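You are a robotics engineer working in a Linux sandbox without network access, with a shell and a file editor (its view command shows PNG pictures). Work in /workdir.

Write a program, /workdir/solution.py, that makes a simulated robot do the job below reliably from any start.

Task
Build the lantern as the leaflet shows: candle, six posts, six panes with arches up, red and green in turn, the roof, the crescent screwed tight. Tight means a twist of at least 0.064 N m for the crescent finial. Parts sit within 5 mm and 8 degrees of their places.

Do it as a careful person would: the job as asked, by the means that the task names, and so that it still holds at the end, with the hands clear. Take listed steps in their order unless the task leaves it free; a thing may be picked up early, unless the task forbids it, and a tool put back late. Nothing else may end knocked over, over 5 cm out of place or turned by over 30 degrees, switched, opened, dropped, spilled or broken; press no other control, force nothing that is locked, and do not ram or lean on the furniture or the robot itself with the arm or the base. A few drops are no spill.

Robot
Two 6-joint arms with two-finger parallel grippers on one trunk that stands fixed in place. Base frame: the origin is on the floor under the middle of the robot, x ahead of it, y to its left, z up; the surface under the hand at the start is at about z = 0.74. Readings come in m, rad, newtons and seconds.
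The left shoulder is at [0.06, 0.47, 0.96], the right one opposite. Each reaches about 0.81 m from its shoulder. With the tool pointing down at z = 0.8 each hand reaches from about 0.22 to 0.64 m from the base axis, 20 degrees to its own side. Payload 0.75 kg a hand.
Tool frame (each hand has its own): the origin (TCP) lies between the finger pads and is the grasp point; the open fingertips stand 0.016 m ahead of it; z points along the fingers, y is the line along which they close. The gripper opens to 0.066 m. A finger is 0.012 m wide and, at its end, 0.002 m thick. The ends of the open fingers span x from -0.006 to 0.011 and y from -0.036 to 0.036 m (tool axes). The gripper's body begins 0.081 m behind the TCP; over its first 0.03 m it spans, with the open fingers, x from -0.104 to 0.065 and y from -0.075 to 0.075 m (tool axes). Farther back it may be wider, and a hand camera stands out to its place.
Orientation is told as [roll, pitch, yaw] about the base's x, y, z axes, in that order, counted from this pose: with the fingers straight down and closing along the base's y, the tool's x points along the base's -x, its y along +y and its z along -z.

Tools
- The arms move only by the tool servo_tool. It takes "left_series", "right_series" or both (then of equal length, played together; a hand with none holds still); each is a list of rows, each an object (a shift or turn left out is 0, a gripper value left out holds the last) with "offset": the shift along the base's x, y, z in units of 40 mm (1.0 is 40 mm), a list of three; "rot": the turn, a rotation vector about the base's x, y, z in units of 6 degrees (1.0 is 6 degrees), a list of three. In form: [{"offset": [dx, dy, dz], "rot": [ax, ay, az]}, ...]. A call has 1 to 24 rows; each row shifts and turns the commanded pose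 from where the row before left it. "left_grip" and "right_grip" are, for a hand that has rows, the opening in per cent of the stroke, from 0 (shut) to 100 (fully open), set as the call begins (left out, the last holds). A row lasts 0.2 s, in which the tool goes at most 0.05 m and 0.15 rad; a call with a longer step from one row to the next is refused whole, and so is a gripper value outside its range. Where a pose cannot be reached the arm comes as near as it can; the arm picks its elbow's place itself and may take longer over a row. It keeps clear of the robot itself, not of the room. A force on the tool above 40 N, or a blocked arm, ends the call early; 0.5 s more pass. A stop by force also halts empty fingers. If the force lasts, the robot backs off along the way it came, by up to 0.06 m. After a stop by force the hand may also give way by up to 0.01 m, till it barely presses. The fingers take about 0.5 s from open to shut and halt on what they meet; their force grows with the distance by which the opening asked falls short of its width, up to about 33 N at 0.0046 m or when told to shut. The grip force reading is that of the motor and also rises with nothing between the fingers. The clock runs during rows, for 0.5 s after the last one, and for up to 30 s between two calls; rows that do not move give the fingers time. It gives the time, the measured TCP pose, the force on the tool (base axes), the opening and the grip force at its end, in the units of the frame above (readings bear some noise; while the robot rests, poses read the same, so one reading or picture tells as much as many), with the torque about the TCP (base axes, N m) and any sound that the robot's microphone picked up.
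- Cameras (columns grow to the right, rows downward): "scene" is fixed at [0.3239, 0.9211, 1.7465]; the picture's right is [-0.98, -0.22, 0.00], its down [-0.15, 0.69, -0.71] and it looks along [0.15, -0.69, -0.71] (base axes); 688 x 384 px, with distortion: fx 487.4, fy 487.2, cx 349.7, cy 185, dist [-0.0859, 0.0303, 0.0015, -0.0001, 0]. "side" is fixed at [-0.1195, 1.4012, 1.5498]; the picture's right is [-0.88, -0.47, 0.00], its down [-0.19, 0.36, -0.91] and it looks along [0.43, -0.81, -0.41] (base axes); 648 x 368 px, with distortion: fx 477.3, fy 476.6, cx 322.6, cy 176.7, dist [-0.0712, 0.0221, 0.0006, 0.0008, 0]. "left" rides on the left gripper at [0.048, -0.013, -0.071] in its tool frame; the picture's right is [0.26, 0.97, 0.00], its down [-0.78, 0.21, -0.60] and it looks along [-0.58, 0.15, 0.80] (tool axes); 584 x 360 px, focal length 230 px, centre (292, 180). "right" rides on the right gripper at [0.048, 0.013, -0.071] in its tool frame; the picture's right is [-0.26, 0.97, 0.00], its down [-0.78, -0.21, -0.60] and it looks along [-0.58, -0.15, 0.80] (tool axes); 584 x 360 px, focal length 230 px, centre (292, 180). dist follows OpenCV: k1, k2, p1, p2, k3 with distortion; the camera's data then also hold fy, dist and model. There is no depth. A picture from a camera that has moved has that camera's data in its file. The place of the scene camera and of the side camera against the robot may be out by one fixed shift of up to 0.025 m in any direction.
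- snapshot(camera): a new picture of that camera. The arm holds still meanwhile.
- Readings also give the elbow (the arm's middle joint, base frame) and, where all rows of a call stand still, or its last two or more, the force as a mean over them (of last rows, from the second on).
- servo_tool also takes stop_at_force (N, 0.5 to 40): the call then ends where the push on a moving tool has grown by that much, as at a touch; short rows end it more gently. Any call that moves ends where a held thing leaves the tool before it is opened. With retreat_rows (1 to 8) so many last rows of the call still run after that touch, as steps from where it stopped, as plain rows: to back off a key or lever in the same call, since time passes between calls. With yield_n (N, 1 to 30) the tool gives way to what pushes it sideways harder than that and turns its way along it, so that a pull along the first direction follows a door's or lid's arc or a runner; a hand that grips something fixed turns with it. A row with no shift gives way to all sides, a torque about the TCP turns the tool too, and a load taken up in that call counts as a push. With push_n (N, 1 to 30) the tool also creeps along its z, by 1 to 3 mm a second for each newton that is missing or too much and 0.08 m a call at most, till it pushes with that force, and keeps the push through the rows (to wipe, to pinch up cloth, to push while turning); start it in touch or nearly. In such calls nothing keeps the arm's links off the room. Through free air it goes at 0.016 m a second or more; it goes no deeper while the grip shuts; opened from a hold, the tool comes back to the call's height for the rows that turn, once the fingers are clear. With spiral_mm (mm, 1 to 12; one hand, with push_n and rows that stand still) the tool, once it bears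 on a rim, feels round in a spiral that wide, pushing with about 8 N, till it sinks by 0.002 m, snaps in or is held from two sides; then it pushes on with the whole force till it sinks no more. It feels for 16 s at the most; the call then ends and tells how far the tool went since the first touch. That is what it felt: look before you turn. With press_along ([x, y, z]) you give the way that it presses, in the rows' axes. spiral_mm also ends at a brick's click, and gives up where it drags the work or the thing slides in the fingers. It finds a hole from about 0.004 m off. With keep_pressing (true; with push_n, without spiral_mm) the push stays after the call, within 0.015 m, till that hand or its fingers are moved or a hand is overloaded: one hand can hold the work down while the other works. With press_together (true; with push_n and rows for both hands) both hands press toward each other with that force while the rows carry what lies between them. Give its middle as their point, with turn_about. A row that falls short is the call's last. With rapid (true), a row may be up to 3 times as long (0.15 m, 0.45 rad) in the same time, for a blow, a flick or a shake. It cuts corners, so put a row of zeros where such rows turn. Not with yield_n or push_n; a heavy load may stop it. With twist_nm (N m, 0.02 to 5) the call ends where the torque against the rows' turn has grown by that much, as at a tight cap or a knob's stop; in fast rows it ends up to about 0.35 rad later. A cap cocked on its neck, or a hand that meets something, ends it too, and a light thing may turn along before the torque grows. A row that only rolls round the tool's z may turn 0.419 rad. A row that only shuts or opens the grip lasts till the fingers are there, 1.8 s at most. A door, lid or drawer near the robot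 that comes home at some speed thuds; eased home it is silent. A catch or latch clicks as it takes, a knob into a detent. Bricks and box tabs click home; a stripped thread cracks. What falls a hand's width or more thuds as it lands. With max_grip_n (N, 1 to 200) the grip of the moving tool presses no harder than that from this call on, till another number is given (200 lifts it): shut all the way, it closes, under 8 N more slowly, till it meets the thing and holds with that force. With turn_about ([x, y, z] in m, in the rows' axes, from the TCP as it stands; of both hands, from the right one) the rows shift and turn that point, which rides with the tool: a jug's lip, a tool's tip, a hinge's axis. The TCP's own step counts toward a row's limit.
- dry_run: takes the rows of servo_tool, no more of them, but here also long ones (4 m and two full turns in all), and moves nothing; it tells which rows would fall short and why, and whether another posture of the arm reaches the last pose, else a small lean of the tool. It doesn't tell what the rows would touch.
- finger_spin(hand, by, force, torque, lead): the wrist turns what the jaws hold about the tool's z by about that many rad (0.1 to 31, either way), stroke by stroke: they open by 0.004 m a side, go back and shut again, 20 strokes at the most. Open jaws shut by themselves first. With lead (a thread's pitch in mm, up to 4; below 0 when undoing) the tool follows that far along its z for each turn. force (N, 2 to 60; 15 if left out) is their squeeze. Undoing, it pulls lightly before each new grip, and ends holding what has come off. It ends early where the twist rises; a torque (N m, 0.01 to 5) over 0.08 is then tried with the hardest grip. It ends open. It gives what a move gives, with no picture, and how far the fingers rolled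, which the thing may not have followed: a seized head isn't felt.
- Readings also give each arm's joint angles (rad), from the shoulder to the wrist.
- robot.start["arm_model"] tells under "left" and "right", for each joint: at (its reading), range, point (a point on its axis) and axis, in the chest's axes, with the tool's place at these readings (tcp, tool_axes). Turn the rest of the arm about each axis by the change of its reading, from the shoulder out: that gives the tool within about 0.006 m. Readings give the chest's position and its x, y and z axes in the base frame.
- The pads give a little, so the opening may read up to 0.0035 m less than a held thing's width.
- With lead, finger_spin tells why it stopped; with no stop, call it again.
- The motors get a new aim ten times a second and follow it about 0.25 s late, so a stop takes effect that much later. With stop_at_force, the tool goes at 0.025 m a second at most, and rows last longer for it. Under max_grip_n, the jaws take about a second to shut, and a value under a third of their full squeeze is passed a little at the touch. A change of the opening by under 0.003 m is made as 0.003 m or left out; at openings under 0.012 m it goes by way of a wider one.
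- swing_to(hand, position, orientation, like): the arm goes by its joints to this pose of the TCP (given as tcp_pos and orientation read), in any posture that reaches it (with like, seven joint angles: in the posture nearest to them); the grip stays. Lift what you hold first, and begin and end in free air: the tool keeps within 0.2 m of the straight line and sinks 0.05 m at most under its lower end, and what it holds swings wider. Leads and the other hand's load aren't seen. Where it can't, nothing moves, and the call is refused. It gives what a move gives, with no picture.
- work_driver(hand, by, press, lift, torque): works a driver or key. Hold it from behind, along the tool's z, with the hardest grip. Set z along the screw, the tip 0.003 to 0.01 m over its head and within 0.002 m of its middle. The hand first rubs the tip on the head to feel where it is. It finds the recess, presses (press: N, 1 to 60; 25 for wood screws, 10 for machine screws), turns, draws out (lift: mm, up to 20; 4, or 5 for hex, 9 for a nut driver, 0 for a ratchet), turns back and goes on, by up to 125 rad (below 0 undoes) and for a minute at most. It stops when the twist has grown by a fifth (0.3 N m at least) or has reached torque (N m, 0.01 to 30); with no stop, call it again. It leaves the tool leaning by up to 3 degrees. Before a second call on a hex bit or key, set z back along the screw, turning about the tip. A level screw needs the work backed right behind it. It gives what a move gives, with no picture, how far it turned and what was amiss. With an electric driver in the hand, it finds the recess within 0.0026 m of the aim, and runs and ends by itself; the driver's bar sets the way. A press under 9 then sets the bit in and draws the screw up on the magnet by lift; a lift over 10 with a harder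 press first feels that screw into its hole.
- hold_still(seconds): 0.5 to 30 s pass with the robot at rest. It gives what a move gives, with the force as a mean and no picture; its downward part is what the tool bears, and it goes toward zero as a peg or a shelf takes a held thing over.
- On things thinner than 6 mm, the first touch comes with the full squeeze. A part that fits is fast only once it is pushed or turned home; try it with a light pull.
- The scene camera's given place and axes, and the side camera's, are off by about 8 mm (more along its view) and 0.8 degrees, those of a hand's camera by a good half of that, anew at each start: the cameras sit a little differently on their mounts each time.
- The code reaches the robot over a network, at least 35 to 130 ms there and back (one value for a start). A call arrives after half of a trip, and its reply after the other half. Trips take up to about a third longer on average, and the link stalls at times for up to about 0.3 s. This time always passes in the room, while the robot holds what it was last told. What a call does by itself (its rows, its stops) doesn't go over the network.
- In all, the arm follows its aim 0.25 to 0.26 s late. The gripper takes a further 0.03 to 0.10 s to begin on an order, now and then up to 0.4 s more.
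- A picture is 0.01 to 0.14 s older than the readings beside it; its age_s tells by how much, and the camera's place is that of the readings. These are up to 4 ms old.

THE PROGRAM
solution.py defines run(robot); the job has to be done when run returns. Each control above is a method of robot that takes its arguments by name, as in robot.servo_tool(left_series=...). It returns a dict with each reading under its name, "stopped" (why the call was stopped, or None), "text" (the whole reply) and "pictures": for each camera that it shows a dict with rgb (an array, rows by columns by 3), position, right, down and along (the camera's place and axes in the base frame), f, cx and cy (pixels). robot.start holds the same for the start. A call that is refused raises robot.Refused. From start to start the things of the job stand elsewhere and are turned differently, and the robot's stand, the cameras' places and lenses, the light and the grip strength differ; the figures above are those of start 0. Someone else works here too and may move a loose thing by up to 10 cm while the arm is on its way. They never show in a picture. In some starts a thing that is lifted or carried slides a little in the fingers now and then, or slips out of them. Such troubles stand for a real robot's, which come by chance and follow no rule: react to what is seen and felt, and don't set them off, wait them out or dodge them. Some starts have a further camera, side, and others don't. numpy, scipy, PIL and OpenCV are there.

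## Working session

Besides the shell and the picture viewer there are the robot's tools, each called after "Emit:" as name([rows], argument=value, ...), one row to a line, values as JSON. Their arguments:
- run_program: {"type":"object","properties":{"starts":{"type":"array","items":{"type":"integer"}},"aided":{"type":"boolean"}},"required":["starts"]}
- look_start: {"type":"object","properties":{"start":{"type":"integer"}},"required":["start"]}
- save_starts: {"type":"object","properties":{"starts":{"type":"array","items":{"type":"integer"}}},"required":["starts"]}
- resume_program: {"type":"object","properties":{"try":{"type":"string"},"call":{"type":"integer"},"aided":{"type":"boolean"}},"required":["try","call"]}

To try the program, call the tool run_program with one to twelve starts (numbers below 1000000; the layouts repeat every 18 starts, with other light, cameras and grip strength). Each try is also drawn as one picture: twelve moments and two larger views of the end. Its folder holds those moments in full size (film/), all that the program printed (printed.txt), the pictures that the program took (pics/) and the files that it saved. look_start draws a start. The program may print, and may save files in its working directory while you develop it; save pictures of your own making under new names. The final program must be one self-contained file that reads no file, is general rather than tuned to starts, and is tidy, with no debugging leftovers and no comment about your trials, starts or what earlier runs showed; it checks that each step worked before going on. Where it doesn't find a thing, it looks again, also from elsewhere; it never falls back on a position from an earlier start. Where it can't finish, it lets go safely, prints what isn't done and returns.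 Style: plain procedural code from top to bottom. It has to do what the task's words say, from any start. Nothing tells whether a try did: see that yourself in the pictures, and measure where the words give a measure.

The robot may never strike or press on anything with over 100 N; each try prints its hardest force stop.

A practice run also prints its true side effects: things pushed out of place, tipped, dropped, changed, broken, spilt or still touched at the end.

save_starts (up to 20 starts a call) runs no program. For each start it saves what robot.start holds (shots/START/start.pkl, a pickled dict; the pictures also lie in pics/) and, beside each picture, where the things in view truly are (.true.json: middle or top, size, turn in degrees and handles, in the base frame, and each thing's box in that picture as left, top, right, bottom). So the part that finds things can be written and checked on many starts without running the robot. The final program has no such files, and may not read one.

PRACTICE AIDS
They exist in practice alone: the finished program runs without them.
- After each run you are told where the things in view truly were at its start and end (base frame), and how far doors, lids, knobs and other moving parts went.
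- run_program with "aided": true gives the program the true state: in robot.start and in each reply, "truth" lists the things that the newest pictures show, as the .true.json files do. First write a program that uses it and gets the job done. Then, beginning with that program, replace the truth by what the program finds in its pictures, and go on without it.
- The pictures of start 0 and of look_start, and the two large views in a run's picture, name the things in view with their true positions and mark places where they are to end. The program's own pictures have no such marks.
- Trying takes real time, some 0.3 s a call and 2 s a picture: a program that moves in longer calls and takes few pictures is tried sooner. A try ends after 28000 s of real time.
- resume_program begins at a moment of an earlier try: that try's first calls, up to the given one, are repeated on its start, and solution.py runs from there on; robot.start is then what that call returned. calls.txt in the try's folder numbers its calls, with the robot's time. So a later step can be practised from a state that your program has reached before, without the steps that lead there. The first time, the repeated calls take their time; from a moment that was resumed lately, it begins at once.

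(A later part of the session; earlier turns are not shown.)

Emit:
run_program(starts=[269,270,271,272,273,274,275,276,277,278,279,280])

```text
start 269: the program ran to its end; ended at 1553 s after 1238 calls; force stops 0; side effects: none; picture: runs/050_start269/film.png
truly, at the start (base frame, m): lantern base middle [0.589, 0.039, 0.768], turned -93.0 degrees; battery candle middle [0.365, 0.075, 0.785], turned -57.0 degrees; brass post middle [0.407, 0.321, 0.817], turned -92.0 degrees; red pane middle [0.424, -0.167, 0.816], turned -92.0 degrees; brass post middle [0.405, 0.261, 0.817], turned -92.0 degrees; green pane middle [0.499, -0.169, 0.816], turned -92.0 degrees; brass post middle [0.403, 0.201, 0.817], turned -92.0 degrees; red pane middle [0.574, -0.172, 0.816], turned -92.0 degrees; brass post middle [0.467, 0.319, 0.817], turned -92.0 degrees; green pane middle [0.421, -0.252, 0.816], turned -92.0 degrees; brass post middle [0.465, 0.259, 0.817], turned -92.0 degrees; red pane middle [0.496, -0.254, 0.816], turned -92.0 degrees; brass post middle [0.463, 0.199, 0.817], turned -92.0 degrees; green pane middle [0.571, -0.257, 0.816], turned -92.0 degrees; lantern roof middle [0.629, 0.341, 0.796], turned 2.0 degrees; crescent finial middle [0.479, -0.098, 0.761], turned 153.0 degrees
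truly, at the end (base frame, m): lantern base middle [0.418, 0.077, 0.768], turned -66.0 degrees; battery candle middle [0.417, 0.077, 0.798], turned -136.0 degrees; brass post middle [0.351, 0.084, 0.821], turned -122.0 degrees; red pane middle [0.371, 0.112, 0.82], turned 53.0 degrees; brass post middle [0.378, 0.022, 0.821], turned -144.0 degrees; green pane middle [0.466, 0.042, 0.82], turned -126.0 degrees; brass post middle [0.486, 0.069, 0.821], turned -127.0 degrees; red pane middle [0.573, -0.171, 0.816], turned -92.0 degrees; brass post middle [0.391, 0.139, 0.821], turned -96.0 degrees; green pane middle [0.426, 0.135, 0.82], turned -6.0 degrees; brass post middle [0.459, 0.131, 0.821], turned -95.0 degrees; red pane middle [0.472, 0.101, 0.82], turned -66.0 degrees; brass post middle [0.445, 0.014, 0.821], turned -67.0 degrees; green pane middle [0.573, -0.257, 0.816], turned -92.0 degrees; lantern roof middle [0.629, 0.341, 0.796], turned 2.0 degrees; crescent finial middle [0.479, -0.098, 0.761], turned 153.0 degrees
The lantern is not finished: the red pane does not go into its seat. Not built in: roof, crescent, pane 2, pane 5.

start 270: the program ran to its end; ended at 1466 s after 1093 calls; force stops 0; side effects: none; picture: runs/050_start270/film.png
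truly, at the start (base frame, m): lantern base middle [0.56, 0.064, 0.768], turned -80.0 degrees; battery candle middle [0.387, 0.159, 0.785], turned -122.0 degrees; brass post middle [0.406, 0.338, 0.817], turned -91.0 degrees; red pane middle [0.435, -0.15, 0.816], turned -91.0 degrees; brass post middle [0.406, 0.278, 0.817], turned -91.0 degrees; green pane middle [0.51, -0.15, 0.816], turned -91.0 degrees; brass post middle [0.405, 0.218, 0.817], turned -91.0 degrees; red pane middle [0.585, -0.151, 0.816], turned -91.0 degrees; brass post middle [0.466, 0.337, 0.817], turned -91.0 degrees; green pane middle [0.434, -0.235, 0.816], turned -91.0 degrees; brass post middle [0.466, 0.277, 0.817], turned -91.0 degrees; red pane middle [0.509, -0.235, 0.816], turned -91.0 degrees; brass post middle [0.465, 0.217, 0.817], turned -91.0 degrees; green pane middle [0.584, -0.236, 0.816], turned -91.0 degrees; lantern roof middle [0.611, 0.302, 0.796], turned 69.0 degrees; crescent finial middle [0.411, -0.042, 0.761], turned -140.0 degrees
truly, at the end (base frame, m): lantern base middle [0.421, 0.091, 0.768], turned -65.0 degrees; battery candle middle [0.421, 0.091, 0.797], turned 159.0 degrees; brass post middle [0.354, 0.095, 0.822], turned -126.0 degrees; red pane middle [0.372, 0.124, 0.82], turned 56.0 degrees; brass post middle [0.382, 0.036, 0.822], turned -129.0 degrees; green pane middle [0.47, 0.058, 0.82], turned -124.0 degrees; brass post middle [0.488, 0.087, 0.822], turned -123.0 degrees; red pane middle [0.415, 0.033, 0.82], turned 176.0 degrees; brass post middle [0.391, 0.153, 0.821], turned -96.0 degrees; green pane middle [0.426, 0.15, 0.82], turned -5.0 degrees; brass post middle [0.458, 0.148, 0.822], turned -89.0 degrees; red pane middle [0.474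, 0.116, 0.82], turned -64.0 degrees; brass post middle [0.45, 0.03, 0.822], turned -126.0 degrees; green pane middle [0.368, 0.065, 0.82], turned -64.0 degrees; lantern roof middle [0.421, 0.092, 0.911], turned 54.0 degrees; crescent finial middle [0.421, 0.092, 0.972], turned -23.0 degrees
The lantern is built.

start 271: the program ran to its end; ended at 1329 s after 956 calls; force stops 0; side effects: none; picture: runs/050_start271/film.png
truly, at the start (base frame, m): lantern base middle [0.533, 0.114, 0.768], turned -93.0 degrees; battery candle middle [0.349, 0.169, 0.785], turned -36.0 degrees; brass post middle [0.371, 0.412, 0.817], turned -93.0 degrees; red pane middle [0.382, -0.077, 0.816], turned -93.0 degrees; brass post middle [0.368, 0.352, 0.817], turned -93.0 degrees; green pane middle [0.457, -0.08, 0.816], turned -93.0 degrees; brass post middle [0.366, 0.292, 0.817], turned -93.0 degrees; red pane middle [0.532, -0.084, 0.816], turned -93.0 degrees; brass post middle [0.431, 0.409, 0.817], turned -93.0 degrees; green pane middle [0.379, -0.162, 0.816], turned -93.0 degrees; brass post middle [0.428, 0.349, 0.817], turned -93.0 degrees; red pane middle [0.454, -0.165, 0.816], turned -93.0 degrees; brass post middle [0.425, 0.289, 0.817], turned -93.0 degrees; green pane middle [0.528, -0.168, 0.816], turned -93.0 degrees; lantern roof middle [0.568, 0.461, 0.796], turned -20.0 degrees; crescent finial middle [0.585, -0.048, 0.761], turned -117.0 degrees
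truly, at the end (base frame, m): lantern base middle [0.401, 0.106, 0.768], turned -92.0 degrees; battery candle middle [0.401, 0.106, 0.797], turned 51.0 degrees; brass post middle [0.344, 0.14, 0.822], turned -148.0 degrees; red pane middle [0.432, 0.153, 0.82], turned -32.0 degrees; brass post middle [0.341, 0.074, 0.821], turned -126.0 degrees; green pane middle [0.37, 0.056, 0.82], turned -32.0 degrees; brass post middle [0.398, 0.038, 0.821], turned -126.0 degrees; red pane middle [0.429, 0.054, 0.82], turned -153.0 degrees; brass post middle [0.403, 0.174, 0.822], turned -122.0 degrees; green pane middle [0.458, 0.103, 0.82], turned -92.0 degrees; brass post middle [0.46, 0.138, 0.822], turned -94.0 degrees; red pane middle [0.342, 0.109, 0.82], turned -92.0 degrees; brass post middle [0.459, 0.069, 0.821], turned -97.0 degrees; green pane middle [0.374, 0.158, 0.82], turned 27.0 degrees; lantern roof middle [0.401, 0.105, 0.911], turned -94.0 degrees; crescent finial middle [0.401, 0.105, 0.972], turned -23.0 degrees
The lantern is built.

start 272: the program ran to its end; ended at 1310 s after 956 calls; force stops 0; side effects: none; picture: runs/050_start272/film.png
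truly, at the start (base frame, m): lantern base middle [0.546, 0.086, 0.768], turned -87.0 degrees; battery candle middle [0.328, 0.202, 0.785], turned 64.0 degrees; brass post middle [0.311, 0.401, 0.817], turned -92.0 degrees; red pane middle [0.326, -0.087, 0.816], turned -92.0 degrees; brass post middle [0.309, 0.341, 0.817], turned -92.0 degrees; green pane middle [0.401, -0.09, 0.816], turned -92.0 degrees; brass post middle [0.306, 0.281, 0.817], turned -92.0 degrees; red pane middle [0.476, -0.093, 0.816], turned -92.0 degrees; brass post middle [0.371, 0.399, 0.817], turned -92.0 degrees; green pane middle [0.323, -0.172, 0.816], turned -92.0 degrees; brass post middle [0.369, 0.339, 0.817], turned -92.0 degrees; red pane middle [0.397, -0.175, 0.816], turned -92.0 degrees; brass post middle [0.366, 0.279, 0.817], turned -92.0 degrees; green pane middle [0.472, -0.178, 0.816], turned -92.0 degrees; lantern roof middle [0.505, 0.394, 0.796], turned 70.0 degrees; crescent finial middle [0.577, -0.133, 0.761], turned -154.0 degrees
truly, at the end (base frame, m): lantern base middle [0.335, 0.052, 0.768], turned -69.0 degrees; battery candle middle [0.335, 0.052, 0.797], turned 24.0 degrees; brass post middle [0.311, 0.116, 0.821], turned -130.0 degrees; red pane middle [0.39, 0.073, 0.82], turned -69.0 degrees; brass post middle [0.378, 0.105, 0.821], turned -104.0 degrees; green pane middle [0.344, 0.11, 0.82], turned -9.0 degrees; brass post middle [0.402, 0.041, 0.821], turned -102.0 degrees; red pane middle [0.29, 0.09, 0.82], turned -129.0 degrees; brass post middle [0.268, 0.063, 0.821], turned -170.0 degrees; green pane middle [0.381, 0.015, 0.82], turned -129.0 degrees; brass post middle [0.292, -0.001, 0.821], turned -131.0 degrees; red pane middle [0.325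, -0.006, 0.82], turned 171.0 degrees; brass post middle [0.359, -0.011, 0.821], turned -133.0 degrees; green pane middle [0.28, 0.032, 0.82], turned -69.0 degrees; lantern roof middle [0.335, 0.053, 0.911], turned 51.0 degrees; crescent finial middle [0.335, 0.053, 0.972], turned -29.0 degrees
The lantern is built.

start 273: the program ran to its end; ended at 1296 s after 955 calls; force stops 0; side effects: none; picture: runs/050_start273/film.png
truly, at the start (base frame, m): lantern base middle [0.483, -0.008, 0.768], turned -91.0 degrees; battery candle middle [0.309, 0.048, 0.785], turned 37.0 degrees; brass post middle [0.312, 0.284, 0.817], turned -91.0 degrees; red pane middle [0.339, -0.203, 0.816], turned -91.0 degrees; brass post middle [0.311, 0.224, 0.817], turned -91.0 degrees; green pane middle [0.414, -0.204, 0.816], turned -91.0 degrees; brass post middle [0.31, 0.164, 0.817], turned -91.0 degrees; red pane middle [0.489, -0.205, 0.816], turned -91.0 degrees; brass post middle [0.372, 0.284, 0.817], turned -91.0 degrees; green pane middle [0.338, -0.288, 0.816], turned -91.0 degrees; brass post middle [0.371, 0.224, 0.817], turned -91.0 degrees; red pane middle [0.413, -0.289, 0.816], turned -91.0 degrees; brass post middle [0.37, 0.164, 0.817], turned -91.0 degrees; green pane middle [0.488, -0.29, 0.816], turned -91.0 degrees; lantern roof middle [0.544, 0.173, 0.796], turned -180.0 degrees; crescent finial middle [0.412, -0.135, 0.761], turned 14.0 degrees
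truly, at the end (base frame, m): lantern base middle [0.334, 0.018, 0.768], turned -76.0 degrees; battery candle middle [0.335, 0.018, 0.797], turned -22.0 degrees; brass post middle [0.27, 0.035, 0.822], turned -130.0 degrees; red pane middle [0.391, 0.033, 0.82], turned 104.0 degrees; brass post middle [0.381, 0.066, 0.822], turned -77.0 degrees; green pane middle [0.376, -0.024, 0.82], turned -136.0 degrees; brass post middle [0.399, 0.001, 0.822], turned -40.0 degrees; red pane middle [0.293, 0.06, 0.82], turned -135.0 degrees; brass post middle [0.317, 0.084, 0.822], turned -101.0 degrees; green pane middle [0.35, 0.072, 0.82], turned -16.0 degrees; brass post middle [0.287, -0.029, 0.822], turned -141.0 degrees; red pane middle [0.319, -0.037, 0.82], turned 164.0 degrees; brass post middle [0.351, -0.048, 0.822], turned -68.0 degrees; green pane middle [0.277, 0.004, 0.82], turned -76.0 degrees; lantern roof middle [0.334, 0.018, 0.911], turned 162.0 degrees; crescent finial middle [0.334, 0.018, 0.972], turned -36.0 degrees
The lantern is built.

start 274: the program ran to its end; ended at 1326 s after 971 calls; force stops 0; side effects: none; picture: runs/050_start274/film.png
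truly, at the start (base frame, m): lantern base middle [0.551, 0.004, 0.768], turned 154.0 degrees; battery candle middle [0.382, 0.102, 0.785], turned 132.0 degrees; brass post middle [0.335, 0.327, 0.817], turned -90.0 degrees; red pane middle [0.367, -0.16, 0.816], turned -90.0 degrees; brass post middle [0.335, 0.267, 0.817], turned -90.0 degrees; green pane middle [0.442, -0.16, 0.816], turned -90.0 degrees; brass post middle [0.334, 0.207, 0.817], turned -90.0 degrees; red pane middle [0.517, -0.16, 0.816], turned -90.0 degrees; brass post middle [0.395, 0.327, 0.817], turned -90.0 degrees; green pane middle [0.367, -0.245, 0.816], turned -90.0 degrees; brass post middle [0.395, 0.267, 0.817], turned -90.0 degrees; red pane middle [0.442, -0.245, 0.816], turned -90.0 degrees; brass post middle [0.394, 0.207, 0.817], turned -90.0 degrees; green pane middle [0.517, -0.245, 0.816], turned -90.0 degrees; lantern roof middle [0.537, 0.334, 0.796], turned -78.0 degrees; crescent finial middle [0.353, -0.07, 0.761], turned -177.0 degrees
truly, at the end (base frame, m): lantern base middle [0.378, 0.082, 0.768], turned 125.0 degrees; battery candle middle [0.378, 0.083, 0.798], turned 31.0 degrees; brass post middle [0.339, 0.137, 0.822], turned -117.0 degrees; red pane middle [0.324, 0.106, 0.82], turned 65.0 degrees; brass post middle [0.406, 0.143, 0.821], turned -117.0 degrees; green pane middle [0.431, 0.057, 0.82], turned -115.0 degrees; brass post middle [0.445, 0.088, 0.821], turned -117.0 degrees; red pane middle [0.382, 0.023, 0.82], turned -175.0 degrees; brass post middle [0.31, 0.076, 0.822], turned -118.0 degrees; green pane middle [0.329, 0.049, 0.82], turned -55.0 degrees; brass post middle [0.349, 0.02, 0.822], turned -119.0 degrees; red pane middle [0.426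, 0.116, 0.82], turned -55.0 degrees; brass post middle [0.417, 0.026, 0.821], turned -149.0 degrees; green pane middle [0.373, 0.141, 0.82], turned 5.0 degrees; lantern roof middle [0.379, 0.082, 0.911], turned -115.0 degrees; crescent finial middle [0.38, 0.082, 0.972], turned -26.0 degrees
The lantern is built.

start 275: the program ran to its end; ended at 1519 s after 1159 calls; force stops 0; side effects: none; picture: runs/050_start275/film.png
truly, at the start (base frame, m): lantern base middle [0.528, 0.005, 0.768], turned -177.0 degrees; battery candle middle [0.381, 0.125, 0.785], turned 152.0 degrees; brass post middle [0.345, 0.34, 0.817], turned -90.0 degrees; red pane middle [0.378, -0.148, 0.816], turned -90.0 degrees; brass post middle [0.345, 0.28, 0.817], turned -90.0 degrees; green pane middle [0.453, -0.148, 0.816], turned -90.0 degrees; brass post middle [0.345, 0.22, 0.817], turned -90.0 degrees; red pane middle [0.528, -0.147, 0.816], turned -90.0 degrees; brass post middle [0.405, 0.34, 0.817], turned -90.0 degrees; green pane middle [0.378, -0.233, 0.816], turned -90.0 degrees; brass post middle [0.405, 0.28, 0.817], turned -90.0 degrees; red pane middle [0.453, -0.233, 0.816], turned -90.0 degrees; brass post middle [0.405, 0.22, 0.817], turned -90.0 degrees; green pane middle [0.528, -0.232, 0.816], turned -90.0 degrees; lantern roof middle [0.547, 0.25, 0.796], turned 97.0 degrees; crescent finial middle [0.351, -0.035, 0.761], turned 48.0 degrees
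truly, at the end (base frame, m): lantern base middle [0.385, 0.088, 0.768], turned 174.0 degrees; battery candle middle [0.385, 0.089, 0.798], turned 25.0 degrees; brass post middle [0.358, 0.15, 0.821], turned -97.0 degrees; red pane middle [0.379, 0.029, 0.82], turned 174.0 degrees; brass post middle [0.425, 0.142, 0.822], turned -101.0 degrees; green pane middle [0.432, 0.052, 0.82], turned -126.0 degrees; brass post middle [0.453, 0.08, 0.821], turned -69.0 degrees; red pane middle [0.338, 0.123, 0.82], turned -126.0 degrees; brass post middle [0.318, 0.095, 0.822], turned -126.0 degrees; green pane middle [0.331, 0.064, 0.82], turned 114.0 degrees; brass post middle [0.345, 0.033, 0.822], turned -130.0 degrees; red pane middle [0.439, 0.112, 0.82], turned -67.0 degrees; brass post middle [0.413, 0.026, 0.822], turned -100.0 degrees; green pane middle [0.391, 0.146, 0.82], turned -6.0 degrees; lantern roof middle [0.385, 0.088, 0.911], turned 53.0 degrees; crescent finial middle [0.385, 0.088, 0.972], turned -28.0 degrees
The lantern is built.

start 276: the program ran to its end; ended at 1376 s after 973 calls; force stops 0; side effects: none; picture: runs/050_start276/film.png
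truly, at the start (base frame, m): lantern base middle [0.546, 0.03, 0.768], turned 41.0 degrees; battery candle middle [0.317, 0.094, 0.785], turned -89.0 degrees; brass post middle [0.344, 0.322, 0.817], turned -90.0 degrees; red pane middle [0.38, -0.165, 0.816], turned -90.0 degrees; brass post middle [0.345, 0.262, 0.817], turned -90.0 degrees; green pane middle [0.455, -0.165, 0.816], turned -90.0 degrees; brass post middle [0.345, 0.202, 0.817], turned -90.0 degrees; red pane middle [0.53, -0.164, 0.816], turned -90.0 degrees; brass post middle [0.404, 0.323, 0.817], turned -90.0 degrees; green pane middle [0.38, -0.25, 0.816], turned -90.0 degrees; brass post middle [0.405, 0.263, 0.817], turned -90.0 degrees; red pane middle [0.455, -0.25, 0.816], turned -90.0 degrees; brass post middle [0.405, 0.203, 0.817], turned -90.0 degrees; green pane middle [0.53, -0.249, 0.816], turned -90.0 degrees; lantern roof middle [0.573, 0.325, 0.796], turned -179.0 degrees; crescent finial middle [0.596, -0.135, 0.761], turned -57.0 degrees
truly, at the end (base frame, m): lantern base middle [0.382, 0.072, 0.768], turned 53.0 degrees; battery candle middle [0.382, 0.072, 0.797], turned 84.0 degrees; brass post middle [0.355, 0.135, 0.821], turned -96.0 degrees; red pane middle [0.335, 0.108, 0.82], turned 53.0 degrees; brass post middle [0.422, 0.127, 0.821], turned -97.0 degrees; green pane middle [0.429, 0.036, 0.82], turned -126.0 degrees; brass post middle [0.449, 0.064, 0.822], turned -100.0 degrees; red pane middle [0.375, 0.014, 0.82], turned 173.0 degrees; brass post middle [0.314, 0.08, 0.821], turned -129.0 degrees; green pane middle [0.328, 0.049, 0.82], turned 114.0 degrees; brass post middle [0.341, 0.018, 0.822], turned -123.0 degrees; red pane middle [0.436,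 0.095, 0.82], turned -67.0 degrees; brass post middle [0.408, 0.01, 0.822], turned -123.0 degrees; green pane middle [0.389, 0.128, 0.82], turned -7.0 degrees; lantern roof middle [0.381, 0.074, 0.911], turned 173.0 degrees; crescent finial middle [0.381, 0.074, 0.972], turned -28.0 degrees
The lantern is built.

start 277: the program ran to its end; ended at 1293 s after 938 calls; force stops 0; side effects: none; picture: runs/050_start277/film.png
truly, at the start (base frame, m): lantern base middle [0.472, -0.009, 0.768], turned -90.0 degrees; battery candle middle [0.278, 0.038, 0.785], turned -101.0 degrees; brass post middle [0.297, 0.28, 0.817], turned -90.0 degrees; red pane middle [0.33, -0.207, 0.816], turned -90.0 degrees; brass post middle [0.297, 0.22, 0.817], turned -90.0 degrees; green pane middle [0.405, -0.207, 0.816], turned -90.0 degrees; brass post middle [0.297, 0.16, 0.817], turned -90.0 degrees; red pane middle [0.48, -0.207, 0.816], turned -90.0 degrees; brass post middle [0.357, 0.28, 0.817], turned -90.0 degrees; green pane middle [0.33, -0.292, 0.816], turned -90.0 degrees; brass post middle [0.357, 0.22, 0.817], turned -90.0 degrees; red pane middle [0.405, -0.292, 0.816], turned -90.0 degrees; brass post middle [0.357, 0.16, 0.817], turned -90.0 degrees; green pane middle [0.48, -0.292, 0.816], turned -90.0 degrees; lantern roof middle [0.533, 0.205, 0.796], turned 100.0 degrees; crescent finial middle [0.339, -0.109, 0.761], turned -47.0 degrees
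truly, at the end (base frame, m): lantern base middle [0.321, 0.017, 0.768], turned -72.0 degrees; battery candle middle [0.321, 0.017, 0.798], turned -143.0 degrees; brass post middle [0.254, 0.031, 0.821], turned -127.0 degrees; red pane middle [0.377, 0.035, 0.82], turned -72.0 degrees; brass post middle [0.366, 0.067, 0.821], turned -77.0 degrees; green pane middle [0.364, -0.023, 0.82], turned -132.0 degrees; brass post middle [0.388, 0.002, 0.821], turned -71.0 degrees; red pane middle [0.277, 0.056, 0.82], turned -132.0 degrees; brass post middle [0.3, 0.082, 0.821], turned -131.0 degrees; green pane middle [0.334, 0.074, 0.82], turned -12.0 degrees; brass post middle [0.275, -0.034, 0.821], turned -133.0 degrees; red pane middle [0.309, -0.041, 0.82], turned 168.0 degrees; brass post middle [0.342, -0.048, 0.821], turned -63.0 degrees; green pane middle [0.265, -0.001, 0.82], turned -73.0 degrees; lantern roof middle [0.32, 0.017, 0.911], turned 48.0 degrees; crescent finial middle [0.32, 0.017, 0.972], turned -36.0 degrees
The lantern is built.

start 278: the program ran to its end; ended at 1459 s after 1043 calls; force stops 0; side effects: none; picture: runs/050_start278/film.png
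truly, at the start (base frame, m): lantern base middle [0.537, 0.007, 0.768], turned 47.0 degrees; battery candle middle [0.384, 0.357, 0.785], turned -16.0 degrees; brass post middle [0.336, 0.296, 0.817], turned -89.0 degrees; red pane middle [0.374, -0.191, 0.816], turned -89.0 degrees; brass post middle [0.337, 0.236, 0.817], turned -89.0 degrees; green pane middle [0.449, -0.19, 0.816], turned -89.0 degrees; brass post middle [0.337, 0.176, 0.817], turned -89.0 degrees; red pane middle [0.524, -0.189, 0.816], turned -89.0 degrees; brass post middle [0.396, 0.297, 0.817], turned -89.0 degrees; green pane middle [0.375, -0.276, 0.816], turned -89.0 degrees; brass post middle [0.397, 0.237, 0.817], turned -89.0 degrees; red pane middle [0.45, -0.275, 0.816], turned -89.0 degrees; brass post middle [0.397, 0.177, 0.817], turned -89.0 degrees; green pane middle [0.525, -0.274, 0.816], turned -89.0 degrees; lantern roof middle [0.564, 0.326, 0.796], turned 19.0 degrees; crescent finial middle [0.586, -0.22, 0.761], turned 178.0 degrees
truly, at the end (base frame, m): lantern base middle [0.364, 0.039, 0.768], turned 53.0 degrees; battery candle middle [0.364, 0.039, 0.797], turned 96.0 degrees; brass post middle [0.297, 0.048, 0.821], turned -127.0 degrees; red pane middle [0.318, 0.075, 0.82], turned -127.0 degrees; brass post middle [0.324, -0.013, 0.822], turned -120.0 degrees; green pane middle [0.411, 0.003, 0.82], turned -127.0 degrees; brass post middle [0.432, 0.031, 0.821], turned -135.0 degrees; red pane middle [0.357, -0.019, 0.82], turned 173.0 degrees; brass post middle [0.338, 0.102, 0.821], turned -126.0 degrees; green pane middle [0.372, 0.097, 0.82], turned -7.0 degrees; brass post middle [0.405, 0.093, 0.822], turned -96.0 degrees; red pane middle [0.418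, 0.063, 0.82], turned -67.0 degrees; brass post middle [0.391, -0.024, 0.821], turned -92.0 degrees; green pane middle [0.31, 0.017, 0.82], turned -67.0 degrees; lantern roof middle [0.365, 0.04, 0.911], turned -7.0 degrees; crescent finial middle [0.365, 0.04, 0.972], turned -33.0 degrees
The lantern is built.

start 279: the program ran to its end; ended at 1303 s after 933 calls; force stops 0; side effects: none; picture: runs/050_start279/film.png
truly, at the start (base frame, m): lantern base middle [0.475, 0.027, 0.768], turned -90.0 degrees; battery candle middle [0.361, 0.122, 0.785], turned -178.0 degrees; brass post middle [0.302, 0.318, 0.817], turned -90.0 degrees; red pane middle [0.332, -0.17, 0.816], turned -90.0 degrees; brass post middle [0.302, 0.258, 0.817], turned -90.0 degrees; green pane middle [0.407, -0.17, 0.816], turned -90.0 degrees; brass post middle [0.301, 0.198, 0.817], turned -90.0 degrees; red pane middle [0.482, -0.171, 0.816], turned -90.0 degrees; brass post middle [0.362, 0.318, 0.817], turned -90.0 degrees; green pane middle [0.331, -0.255, 0.816], turned -90.0 degrees; brass post middle [0.362, 0.258, 0.817], turned -90.0 degrees; red pane middle [0.406, -0.255, 0.816], turned -90.0 degrees; brass post middle [0.361, 0.198, 0.817], turned -90.0 degrees; green pane middle [0.481, -0.256, 0.816], turned -90.0 degrees; lantern roof middle [0.481, 0.287, 0.796], turned -180.0 degrees; crescent finial middle [0.401, -0.098, 0.761], turned -168.0 degrees
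truly, at the end (base frame, m): lantern base middle [0.345, 0.055, 0.768], turned -90.0 degrees; battery candle middle [0.345, 0.055, 0.797], turned 91.0 degrees; brass post middle [0.287, 0.089, 0.822], turned -124.0 degrees; red pane middle [0.286, 0.055, 0.82], turned -91.0 degrees; brass post middle [0.286, 0.021, 0.821], turned -123.0 degrees; green pane middle [0.317, 0.107, 0.82], turned 30.0 degrees; brass post middle [0.345, -0.013, 0.821], turned -94.0 degrees; red pane middle [0.374, 0.003, 0.82], turned -150.0 degrees; brass post middle [0.345, 0.122, 0.822], turned -123.0 degrees; green pane middle [0.404, 0.054, 0.82], turned 89.0 degrees; brass post middle [0.405, 0.089, 0.821], turned -119.0 degrees; red pane middle [0.376, 0.105, 0.82], turned -30.0 degrees; brass post middle [0.404, 0.02, 0.821], turned -92.0 degrees; green pane middle [0.315, 0.005, 0.82], turned -30.0 degrees; lantern roof middle [0.346, 0.054, 0.911], turned 149.0 degrees; crescent finial middle [0.346, 0.054, 0.972], turned -34.0 degrees
The lantern is built.

start 280: the program ran to its end; ended at 1352 s after 952 calls; force stops 0; side effects: none; picture: runs/050_start280/film.png
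truly, at the start (base frame, m): lantern base middle [0.49, 0.054, 0.768], turned 165.0 degrees; battery candle middle [0.273, 0.184, 0.785], turned -42.0 degrees; brass post middle [0.303, 0.385, 0.817], turned -91.0 degrees; red pane middle [0.332, -0.103, 0.816], turned -91.0 degrees; brass post middle [0.303, 0.325, 0.817], turned -91.0 degrees; green pane middle [0.407, -0.104, 0.816], turned -91.0 degrees; brass post middle [0.302, 0.265, 0.817], turned -91.0 degrees; red pane middle [0.482, -0.105, 0.816], turned -91.0 degrees; brass post middle [0.363, 0.384, 0.817], turned -91.0 degrees; green pane middle [0.331, -0.188, 0.816], turned -91.0 degrees; brass post middle [0.363, 0.324, 0.817], turned -91.0 degrees; red pane middle [0.406, -0.189, 0.816], turned -91.0 degrees; brass post middle [0.362, 0.264, 0.817], turned -91.0 degrees; green pane middle [0.481, -0.19, 0.816], turned -91.0 degrees; lantern roof middle [0.548, 0.42, 0.796], turned 17.0 degrees; crescent finial middle [0.32, 0.035, 0.779], turned -91.0 degrees
truly, at the end (base frame, m): lantern base middle [0.354, 0.063, 0.768], turned 167.0 degrees; battery candle middle [0.354, 0.063, 0.797], turned 110.0 degrees; brass post middle [0.333, 0.128, 0.822], turned -105.0 degrees; red pane middle [0.41, 0.081, 0.82], turned -73.0 degrees; brass post middle [0.4, 0.113, 0.822], turned -101.0 degrees; green pane middle [0.396, 0.023, 0.82], turned -133.0 degrees; brass post middle [0.42, 0.048, 0.822], turned -99.0 degrees; red pane middle [0.311, 0.103, 0.82], turned -133.0 degrees; brass post middle [0.287, 0.078, 0.821], turned -135.0 degrees; green pane middle [0.297, 0.045, 0.82], turned -73.0 degrees; brass post middle [0.307, 0.013, 0.821], turned -137.0 degrees; red pane middle [0.34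, 0.006, 0.82], turned -13.0 degrees; brass post middle [0.374, -0.002, 0.821], turned -105.0 degrees; green pane middle [0.367, 0.12, 0.82], turned -13.0 degrees; lantern roof middle [0.353, 0.062, 0.911], turned -13.0 degrees; crescent finial middle [0.353, 0.062, 0.972], turned 150.0 degrees
The lantern is built.
```

```bash
cd /workdir && ls runs/050_start269 runs/050_start269/film && wc -l runs/050_start269/calls.txt && tail -n 330 runs/050_start269/calls.txt | cut -c1-150 | awk 'NR%6==0' && cmp solution.py tmp/solution_050.py
```

```text
runs/050_start269:
calls.txt
film
film.png
pics
printed.txt
solution.py

runs/050_start269/film:
00_0s.png
01_43s.png
02_107s.png
03_156s.png
04_251s.png
05_351s.png
06_553s.png
07_758s.png
08_936s.png
09_1101s.png
10_1354s.png
11_1553s.png
1238 runs/050_start269/calls.txt
914 1215.7 s servo_tool
920 1220.1 s servo_tool
926 1225.8 s servo_tool
932 1231.8 s servo_tool
938 1236.4 s snapshot
944 1250.5 s servo_tool
950 1254.0 s snapshot
956 1259.8 s servo_tool
962 1266.4 s servo_tool
968 1270.5 s servo_tool
974 1276.7 s servo_tool
980 1280.8 s servo_tool
986 1287.0 s servo_tool
992 1291.1 s servo_tool
998 1297.3 s servo_tool
1004 1305.3 s servo_tool
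1010 1313.8 s servo_tool
1016 1318.0 s servo_tool
1022 1324.1 s servo_tool
1028 1328.4 s servo_tool
1034 1334.3 s servo_tool
1040 1340.5 s servo_tool
1046 1344.7 s servo_tool
1052 1351.1 s servo_tool
1058 1355.2 s servo_tool
1064 1361.0 s servo_tool
1070 1367.1 s servo_tool
1076 1373.8 s snapshot
1082 1378.1 s snapshot
1088 1384.1 s servo_tool
1094 1390.4 s servo_tool
1100 1394.6 s servo_tool
1106 1401.1 s servo_tool
1112 1405.2 s servo_tool
1118 1411.0 s servo_tool
1124 1416.2 s snapshot
1130 1421.3 s servo_tool
1136 1427.2 s servo_tool
1142 1436.1 s snapshot
1148 1444.2 s servo_tool
1154 1448.3 s servo_tool
1160 1454.5 s servo_tool
1166 1458.7 s snapshot
1172 1464.8 s servo_tool
1178 1471.0 s servo_tool
1184 1475.3 s servo_tool
1190 1481.4 s servo_tool
1196 1485.8 s servo_tool
1202 1492.5 s servo_tool
1208 1502.8 s snapshot
1214 1514.7 s snapshot
1220 1532.1 s snapshot
1226 1536.3 s servo_tool
1232 1540.8 s servo_tool
1238 1552.8 s servo_tool
```

View /workdir/runs/050_start269/film.png

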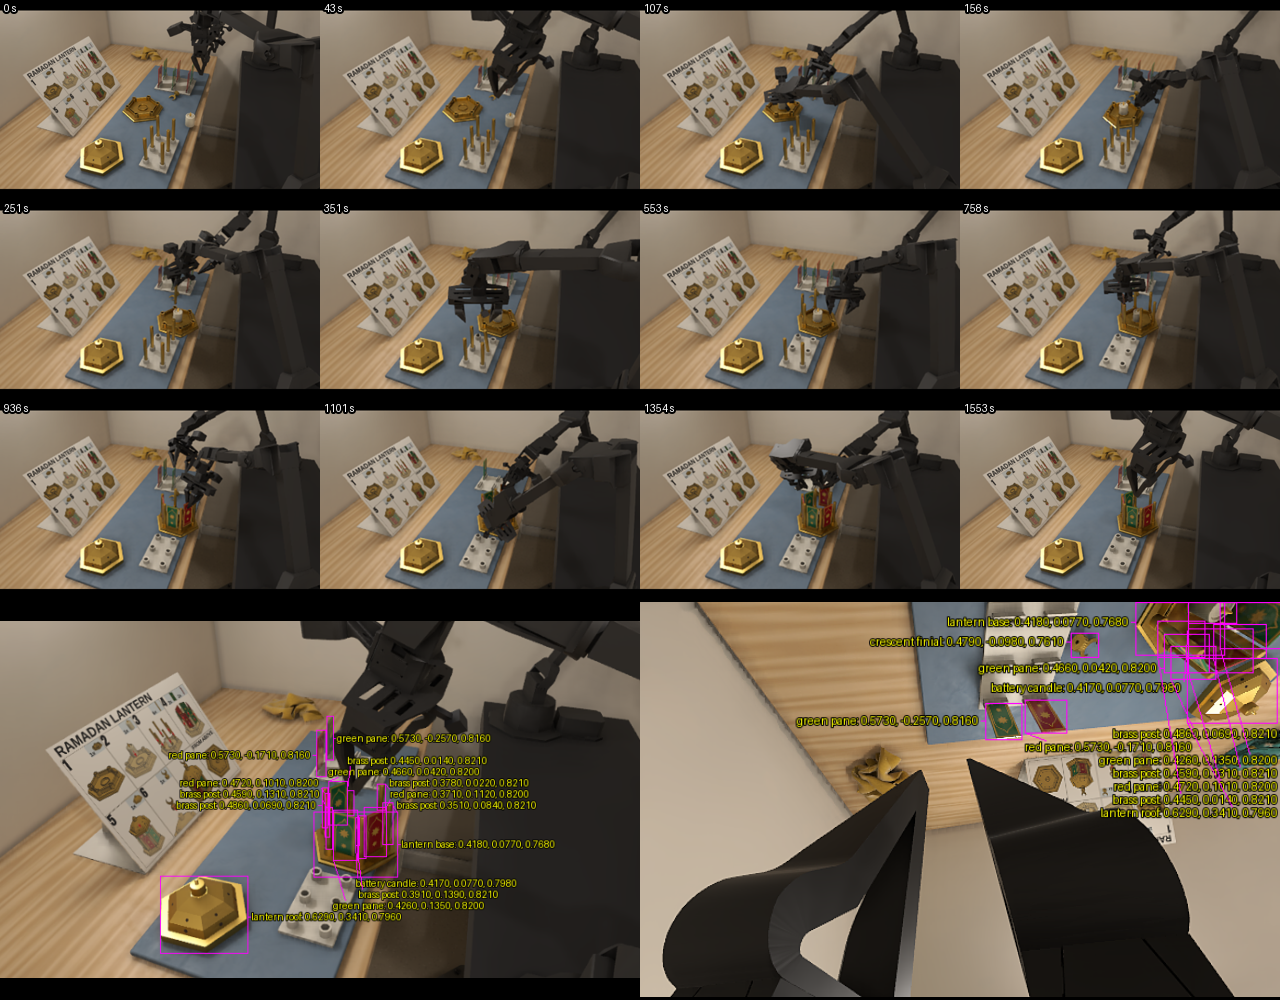

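```bash
cd /workdir && ls -l --time-style=full-iso runs/050_start*/printed.txt | cut -c30- ; awk '$1>=880 && $1<=1060 {printf "%s%s ", ($4=="snapshot"?"S":"."), ($1%20==0? "["$1"]":"")}' runs/050_start269/calls.txt; echo; ls runs/050_start269/pics | tail -n 80 | tr '\n' ' '; cat dev/build.py | head -60
```

```text
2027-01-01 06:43:13.141974020 +0000 runs/050_start269/printed.txt
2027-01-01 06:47:12.701984124 +0000 runs/050_start270/printed.txt
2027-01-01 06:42:56.669973325 +0000 runs/050_start271/printed.txt
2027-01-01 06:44:43.225977819 +0000 runs/050_start272/printed.txt
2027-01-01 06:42:28.169972123 +0000 runs/050_start273/printed.txt
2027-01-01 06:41:44.205970268 +0000 runs/050_start274/printed.txt
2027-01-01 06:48:15.917986790 +0000 runs/050_start275/printed.txt
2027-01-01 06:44:24.161977015 +0000 runs/050_start276/printed.txt
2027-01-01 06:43:24.897974515 +0000 runs/050_start277/printed.txt
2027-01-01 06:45:30.873979829 +0000 runs/050_start278/printed.txt
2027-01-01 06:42:57.825973374 +0000 runs/050_start279/printed.txt
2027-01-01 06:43:45.329975377 +0000 runs/050_start280/printed.txt
.[880] . . . . . . . . . . S S . . . . . . . .[900] . . . . S S . . . . . . . . . . . S S .[920] . . . . . . . . . . . . . . . . S S . S[940] . . S . S . . . S S . . . . . . . . . .[960] . . . . . S S . . . . . . . . . S S . .[980] . . . . . . . . . S S . . . . . . . . .[1000] . S S . S . S . S . . . . S S . . . . .[1020] . . . . . S S . . . . . . . . . . . . .[1040] . S S . . . . . . . . . . . . S S . . .[1060] 
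782_left.json 782_left.png 786_right.json 786_right.png 789_left.json 789_left.png 792_right.json 792_right.png 793_left.json 793_left.png 804_right.json 804_right.png 805_left.json 805_left.png 817_right.json 817_right.png 818_left.json 818_left.png 831_right.json 831_right.png 832_left.json 832_left.png 844_right.json 844_right.png 846_left.json 846_left.png 849_left.json 849_left.png 851_right.json 851_right.png 853_left.json 853_left.png 856_right.json 856_right.png 857_left.json 857_left.png 870_right.json 870_right.png 871_left.json 871_left.png 881_right.json 881_right.png 882_left.json 882_left.png 897_right.json 897_right.png 898_left.json 898_left.png 917_right.json 917_right.png 919_left.json 919_left.png 921_left.json 921_left.png 923_right.json 923_right.png 925_left.json 925_left.png 930_right.json 930_right.png 931_left.json 931_left.png 947_right.json 947_right.png 948_left.json 948_left.png 961_right.json 961_right.png 962_left.json 962_left.png 974_right.json 974_right.png 975_left.json 975_left.png 994_right.json 994_right.png 995_left.json 995_left.png 997_left.json 997_left.png import sys,glob
s=''.join(open(f).read() for f in sorted(glob.glob('/workdir/src/[0-9]*.py'))).rstrip()+'\n'
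for f in sys.argv[1:]: s+='\n\n'+open('/workdir/dev/'+f+'.py').read()
compile(s,'solution.py','exec'); open('/workdir/solution.py','w').write(s)
```

```bash
cd /workdir && cat src/50_motion.py
```

```text
# ---------------------------------------------------------------- moving the arms

LINK = SimpleNamespace()
FULL_OPENING = 0.066
ROW_SHIFT, ROW_TURN = 0.04, np.radians(6)  # the units of a row
FINGERS_DOWN = np.diag([-1.0, 1, -1])  # the tool's axes at orientation zero
PLAY = np.array([0.002, 0.003, 0.006, 0.0025, 0.003, 0.003])  # how far a joint's command leads it, for friction
SHOULDER_PLAY, SHOULDER_SAG = 0.035, -0.056  # more of that, and the lead for the arm's weight, for each metre of reach
LEAST_STEP = np.array([0.0005, 0.001, 0.001, 0.002, 0.001, 0.002])  # a joint is not asked for less
MOST_SAG = np.array([0.008, 0.025, 0.03, 0.015, 0.018, 0.015])  # a joint that lags by more is held back by something


class Trouble(Exception):
    """A step did not go as planned."""


class NoPath(Trouble):
    """An arm cannot get to a pose without touching something."""


class Missing(Trouble):
    """A search has not turned a thing up."""


def take_readings(reply):
    LINK.reply = reply
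    BELIEF.moves += 1
    for hand, arm in ARMS.items():
        axes = Rotation.from_euler("xyz", reply[hand + "_orientation"]).as_matrix() @ FINGERS_DOWN
        note_joints(hand, arm_joints(hand, pose(reply[hand + "_tcp_pos"], axes)))
        arm.opening = reply[hand + "_gripper_width"]


def connect(robot):
    LINK.robot, LINK.lenses = robot, {}
    reset_belief()
    take_readings(robot.start)
    for hand, arm in ARMS.items():
        arm.sag, arm.aim = np.zeros(6), arm.joints
        LINK.lenses[hand] = new_shot(hand, robot.start["pictures"][hand])


def joints_for(hand, tool):
    """The readings at which the tool truly has this pose."""
    frame = FRAMES[hand]
    return arm_joints(hand, inverse(FRAMES[frame.parent].local) @ tool @ inverse(frame.local)) - ARMS[hand].offsets


def tool_at(hand, joints):
    frame = FRAMES[hand]
    return FRAMES[frame.parent].local @ arm_chain(hand, joints + ARMS[hand].offsets)[0] @ frame.local


def balance(hand, joints):
    """The command that bears an arm's weight in a posture, and the play that friction leaves round it."""
    reach = np.eye(6)[1] * length((arm_chain(hand, joints)[1][4] - SHOULDER[hand])[:2])
    return joints + ARMS[hand].sag + SHOULDER_SAG * reach, PLAY + SHOULDER_PLAY * reach


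def rows_to(hand, aim):
    """The rows that take an arm's command to new joint angles."""
    arm = ARMS[hand]
    before, after, arm.aim = arm_chain(hand, arm.aim)[0], arm_chain(hand, aim)[0], aim
    offset, rotation = after[:3, 3] - before[:3, 3], turn_vector(after[:3, :3] @ before[:3, :3].T)
    count = 1 + int(max(length(offset) / 0.049, length(rotation) / 0.148))
    return count * [{"offset": (offset / count / ROW_SHIFT).tolist(), "rot": (rotation / count / ROW_TURN).tolist()}]


def swing(hand, joints):
    """Goes to a posture by the joints, which also makes the arm's command exactly known."""
    arm, tool = ARMS[hand], arm_chain(hand, joints)[0]
    like = np.insert(joints * (-SIDE[hand], 1, 1, -SIDE[hand], 1, -SIDE[hand]), 2, 0)
    orientation = Rotation.from_matrix(tool[:3, :3] @ FINGERS_DOWN).as_euler("xyz")
    take_readings(LINK.robot.swing_to(hand=hand, position=tool[:3, 3].tolist(), orientation=orientation.tolist(), like=like.tolist()))
    arm.aim = joints


def servo(hand, rows, opening=None, **options):
    """Plays rows; a stop on the way is trouble, and leaves the arm's command to be set anew."""
    arm = ARMS[hand]
    if opening is not None:
        options[hand + "_grip"] = 100 * min(opening / FULL_OPENING, 1)
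    for first in range(0, len(rows), 24):
        take_readings(LINK.robot.servo_tool(**{hand + "_series": rows[first:first + 24]}, **options))
        if reason := LINK.reply["stopped"]:
            arm.aim = arm.sent = arm.joints
            with suppress(LINK.robot.Refused):
                swing(hand, balance(hand, arm.joints)[0])
            raise Trouble(reason)


def follow(hand, path, learning=0.4, **options):
    """Goes through joint readings, one to a row, with each joint's command leading it by its friction.

    A share of how far the joints end behind the path is added to the commands of later moves.
    """
    arm = ARMS[hand]
    reached, way, rows = arm.joints, np.zeros(6), []
    for joints in path:
        moves = np.abs(joints - reached) > LEAST_STEP
        way, reached = np.where(moves, np.sign(joints - reached), way), np.where(moves, joints, reached)
        middle, play = balance(hand, reached)
        rows += rows_to(hand, middle + np.where(way == 0, np.clip(arm.aim - middle, -play, play), way * play))
    arm.sent = reached
    servo(hand, rows + [{}], **options)
    if np.abs(reached - arm.joints).max() > 0.12:
        raise Trouble(f"the {hand} arm did not get where it was sent")
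    if learning:
        arm.sag = np.clip(arm.sag + learning * np.abs(way) * (reached - arm.joints), -MOST_SAG, MOST_SAG)


def straight_path(hand, start, goal, speed):
    """Joint readings, a row apart, on the straight line between two tool poses."""
    step = to_step(inverse(start) @ goal)
    count = 1 + int(max(length(step[:3]) / (0.2 * speed), length(step[3:]) / min(0.13, 1.5 * speed)))
    return [joints_for(hand, start @ from_step(step * part)) for part in np.arange(1, count + 1) / count]


def joint_path(hand, start, goal, speed, row_turn=0.135):
    """Joint readings, a row apart, with all joints turning evenly."""
    parts = np.linspace(0, 1, 9)
    tools = [arm_chain(hand, start + part * (goal - start))[0] for part in parts]
    steps = np.array([to_step(inverse(before) @ after) for before, after in zip(tools, tools[1:])])
    rows = np.r_[0, np.cumsum(np.maximum(length(steps[:, :3]) / (0.2 * speed), length(steps[:, 3:]) / row_turn))]
    count = 1 + int(rows[-1])
    return [start + part * (goal - start) for part in np.interp(np.arange(1, count + 1) / count * rows[-1], rows, parts)]


def move_straight(hand, goal, speed=0.06, **options):
    path = straight_path(hand, where(hand), goal, speed)
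    if path[-1][2] < 0.4 or np.abs(np.diff([ARMS[hand].joints] + path, axis=0)).max() > 0.6:
        raise Trouble(f"the {hand} arm cannot go straight there")
    follow(hand, path, **options)


def settle(hand, goal, tip, tolerance, speed=0.04):
    """Goes straight to a pose in free air, and again while a point that rides with the tool misses it; returns the miss."""
    for _ in range(3):
        move_straight(hand, goal, speed, learning=0.8)
        if (miss := length(apply(goal, tip) - apply(where(hand), tip))) < tolerance:
            break
    return miss


def push_to(hand, goal, speed=0.03):
    """Takes the command straight on to a pose, from where it was last sent, whatever the tool may touch."""
    follow(hand, straight_path(hand, tool_at(hand, ARMS[hand].sent), goal, speed), learning=0)


def relax(hand):
    """Takes the command to where it holds the arm as it stands, pressing on nothing."""
    arm = ARMS[hand]
    arm.sent = arm.joints
    servo(hand, rows_to(hand, balance(hand, arm.joints)[0]) + [{}])


def sideways(hand, tip, step):
    """The turns of waist and wrist that move a point which rides with the tool by a level step."""
    arm = ARMS[hand]
    _, points, axes = arm_chain(hand, arm.joints + arm.offsets)
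    effects = np.cross(axes, apply(where(hand), tip) - points)[[0, 4], :2]
    waist, wrist = np.linalg.lstsq(effects.T, step[:2], rcond=0.1)[0]
    return np.array([waist, 0, 0, 0, wrist, 0])


def line_up(hand, goal, tip, tolerance, tries=4):
    """Nudges waist and wrist till a point that rides with the tool is plumb with its place at the goal."""
    for _ in range(tries):
        miss = (apply(goal, tip) - apply(where(hand), tip))[:2]
        if length(miss) < tolerance:
            break
        follow(hand, [ARMS[hand].joints + sideways(hand, tip, miss)])


def set_grip(hand, opening, **options):
    servo(hand, [{}], opening, **options)


def take_shot(hand):
    loosen(hand, PICTURE_NOISE)
    return new_shot(hand, LINK.robot.snapshot(camera=hand)["pictures"][hand])


def look(hand, *names):
    """Takes a picture and corrects the belief of these things; returns those that it showed."""
    shot = take_shot(hand)
    return [name for name in names if see(shot, name)]
```

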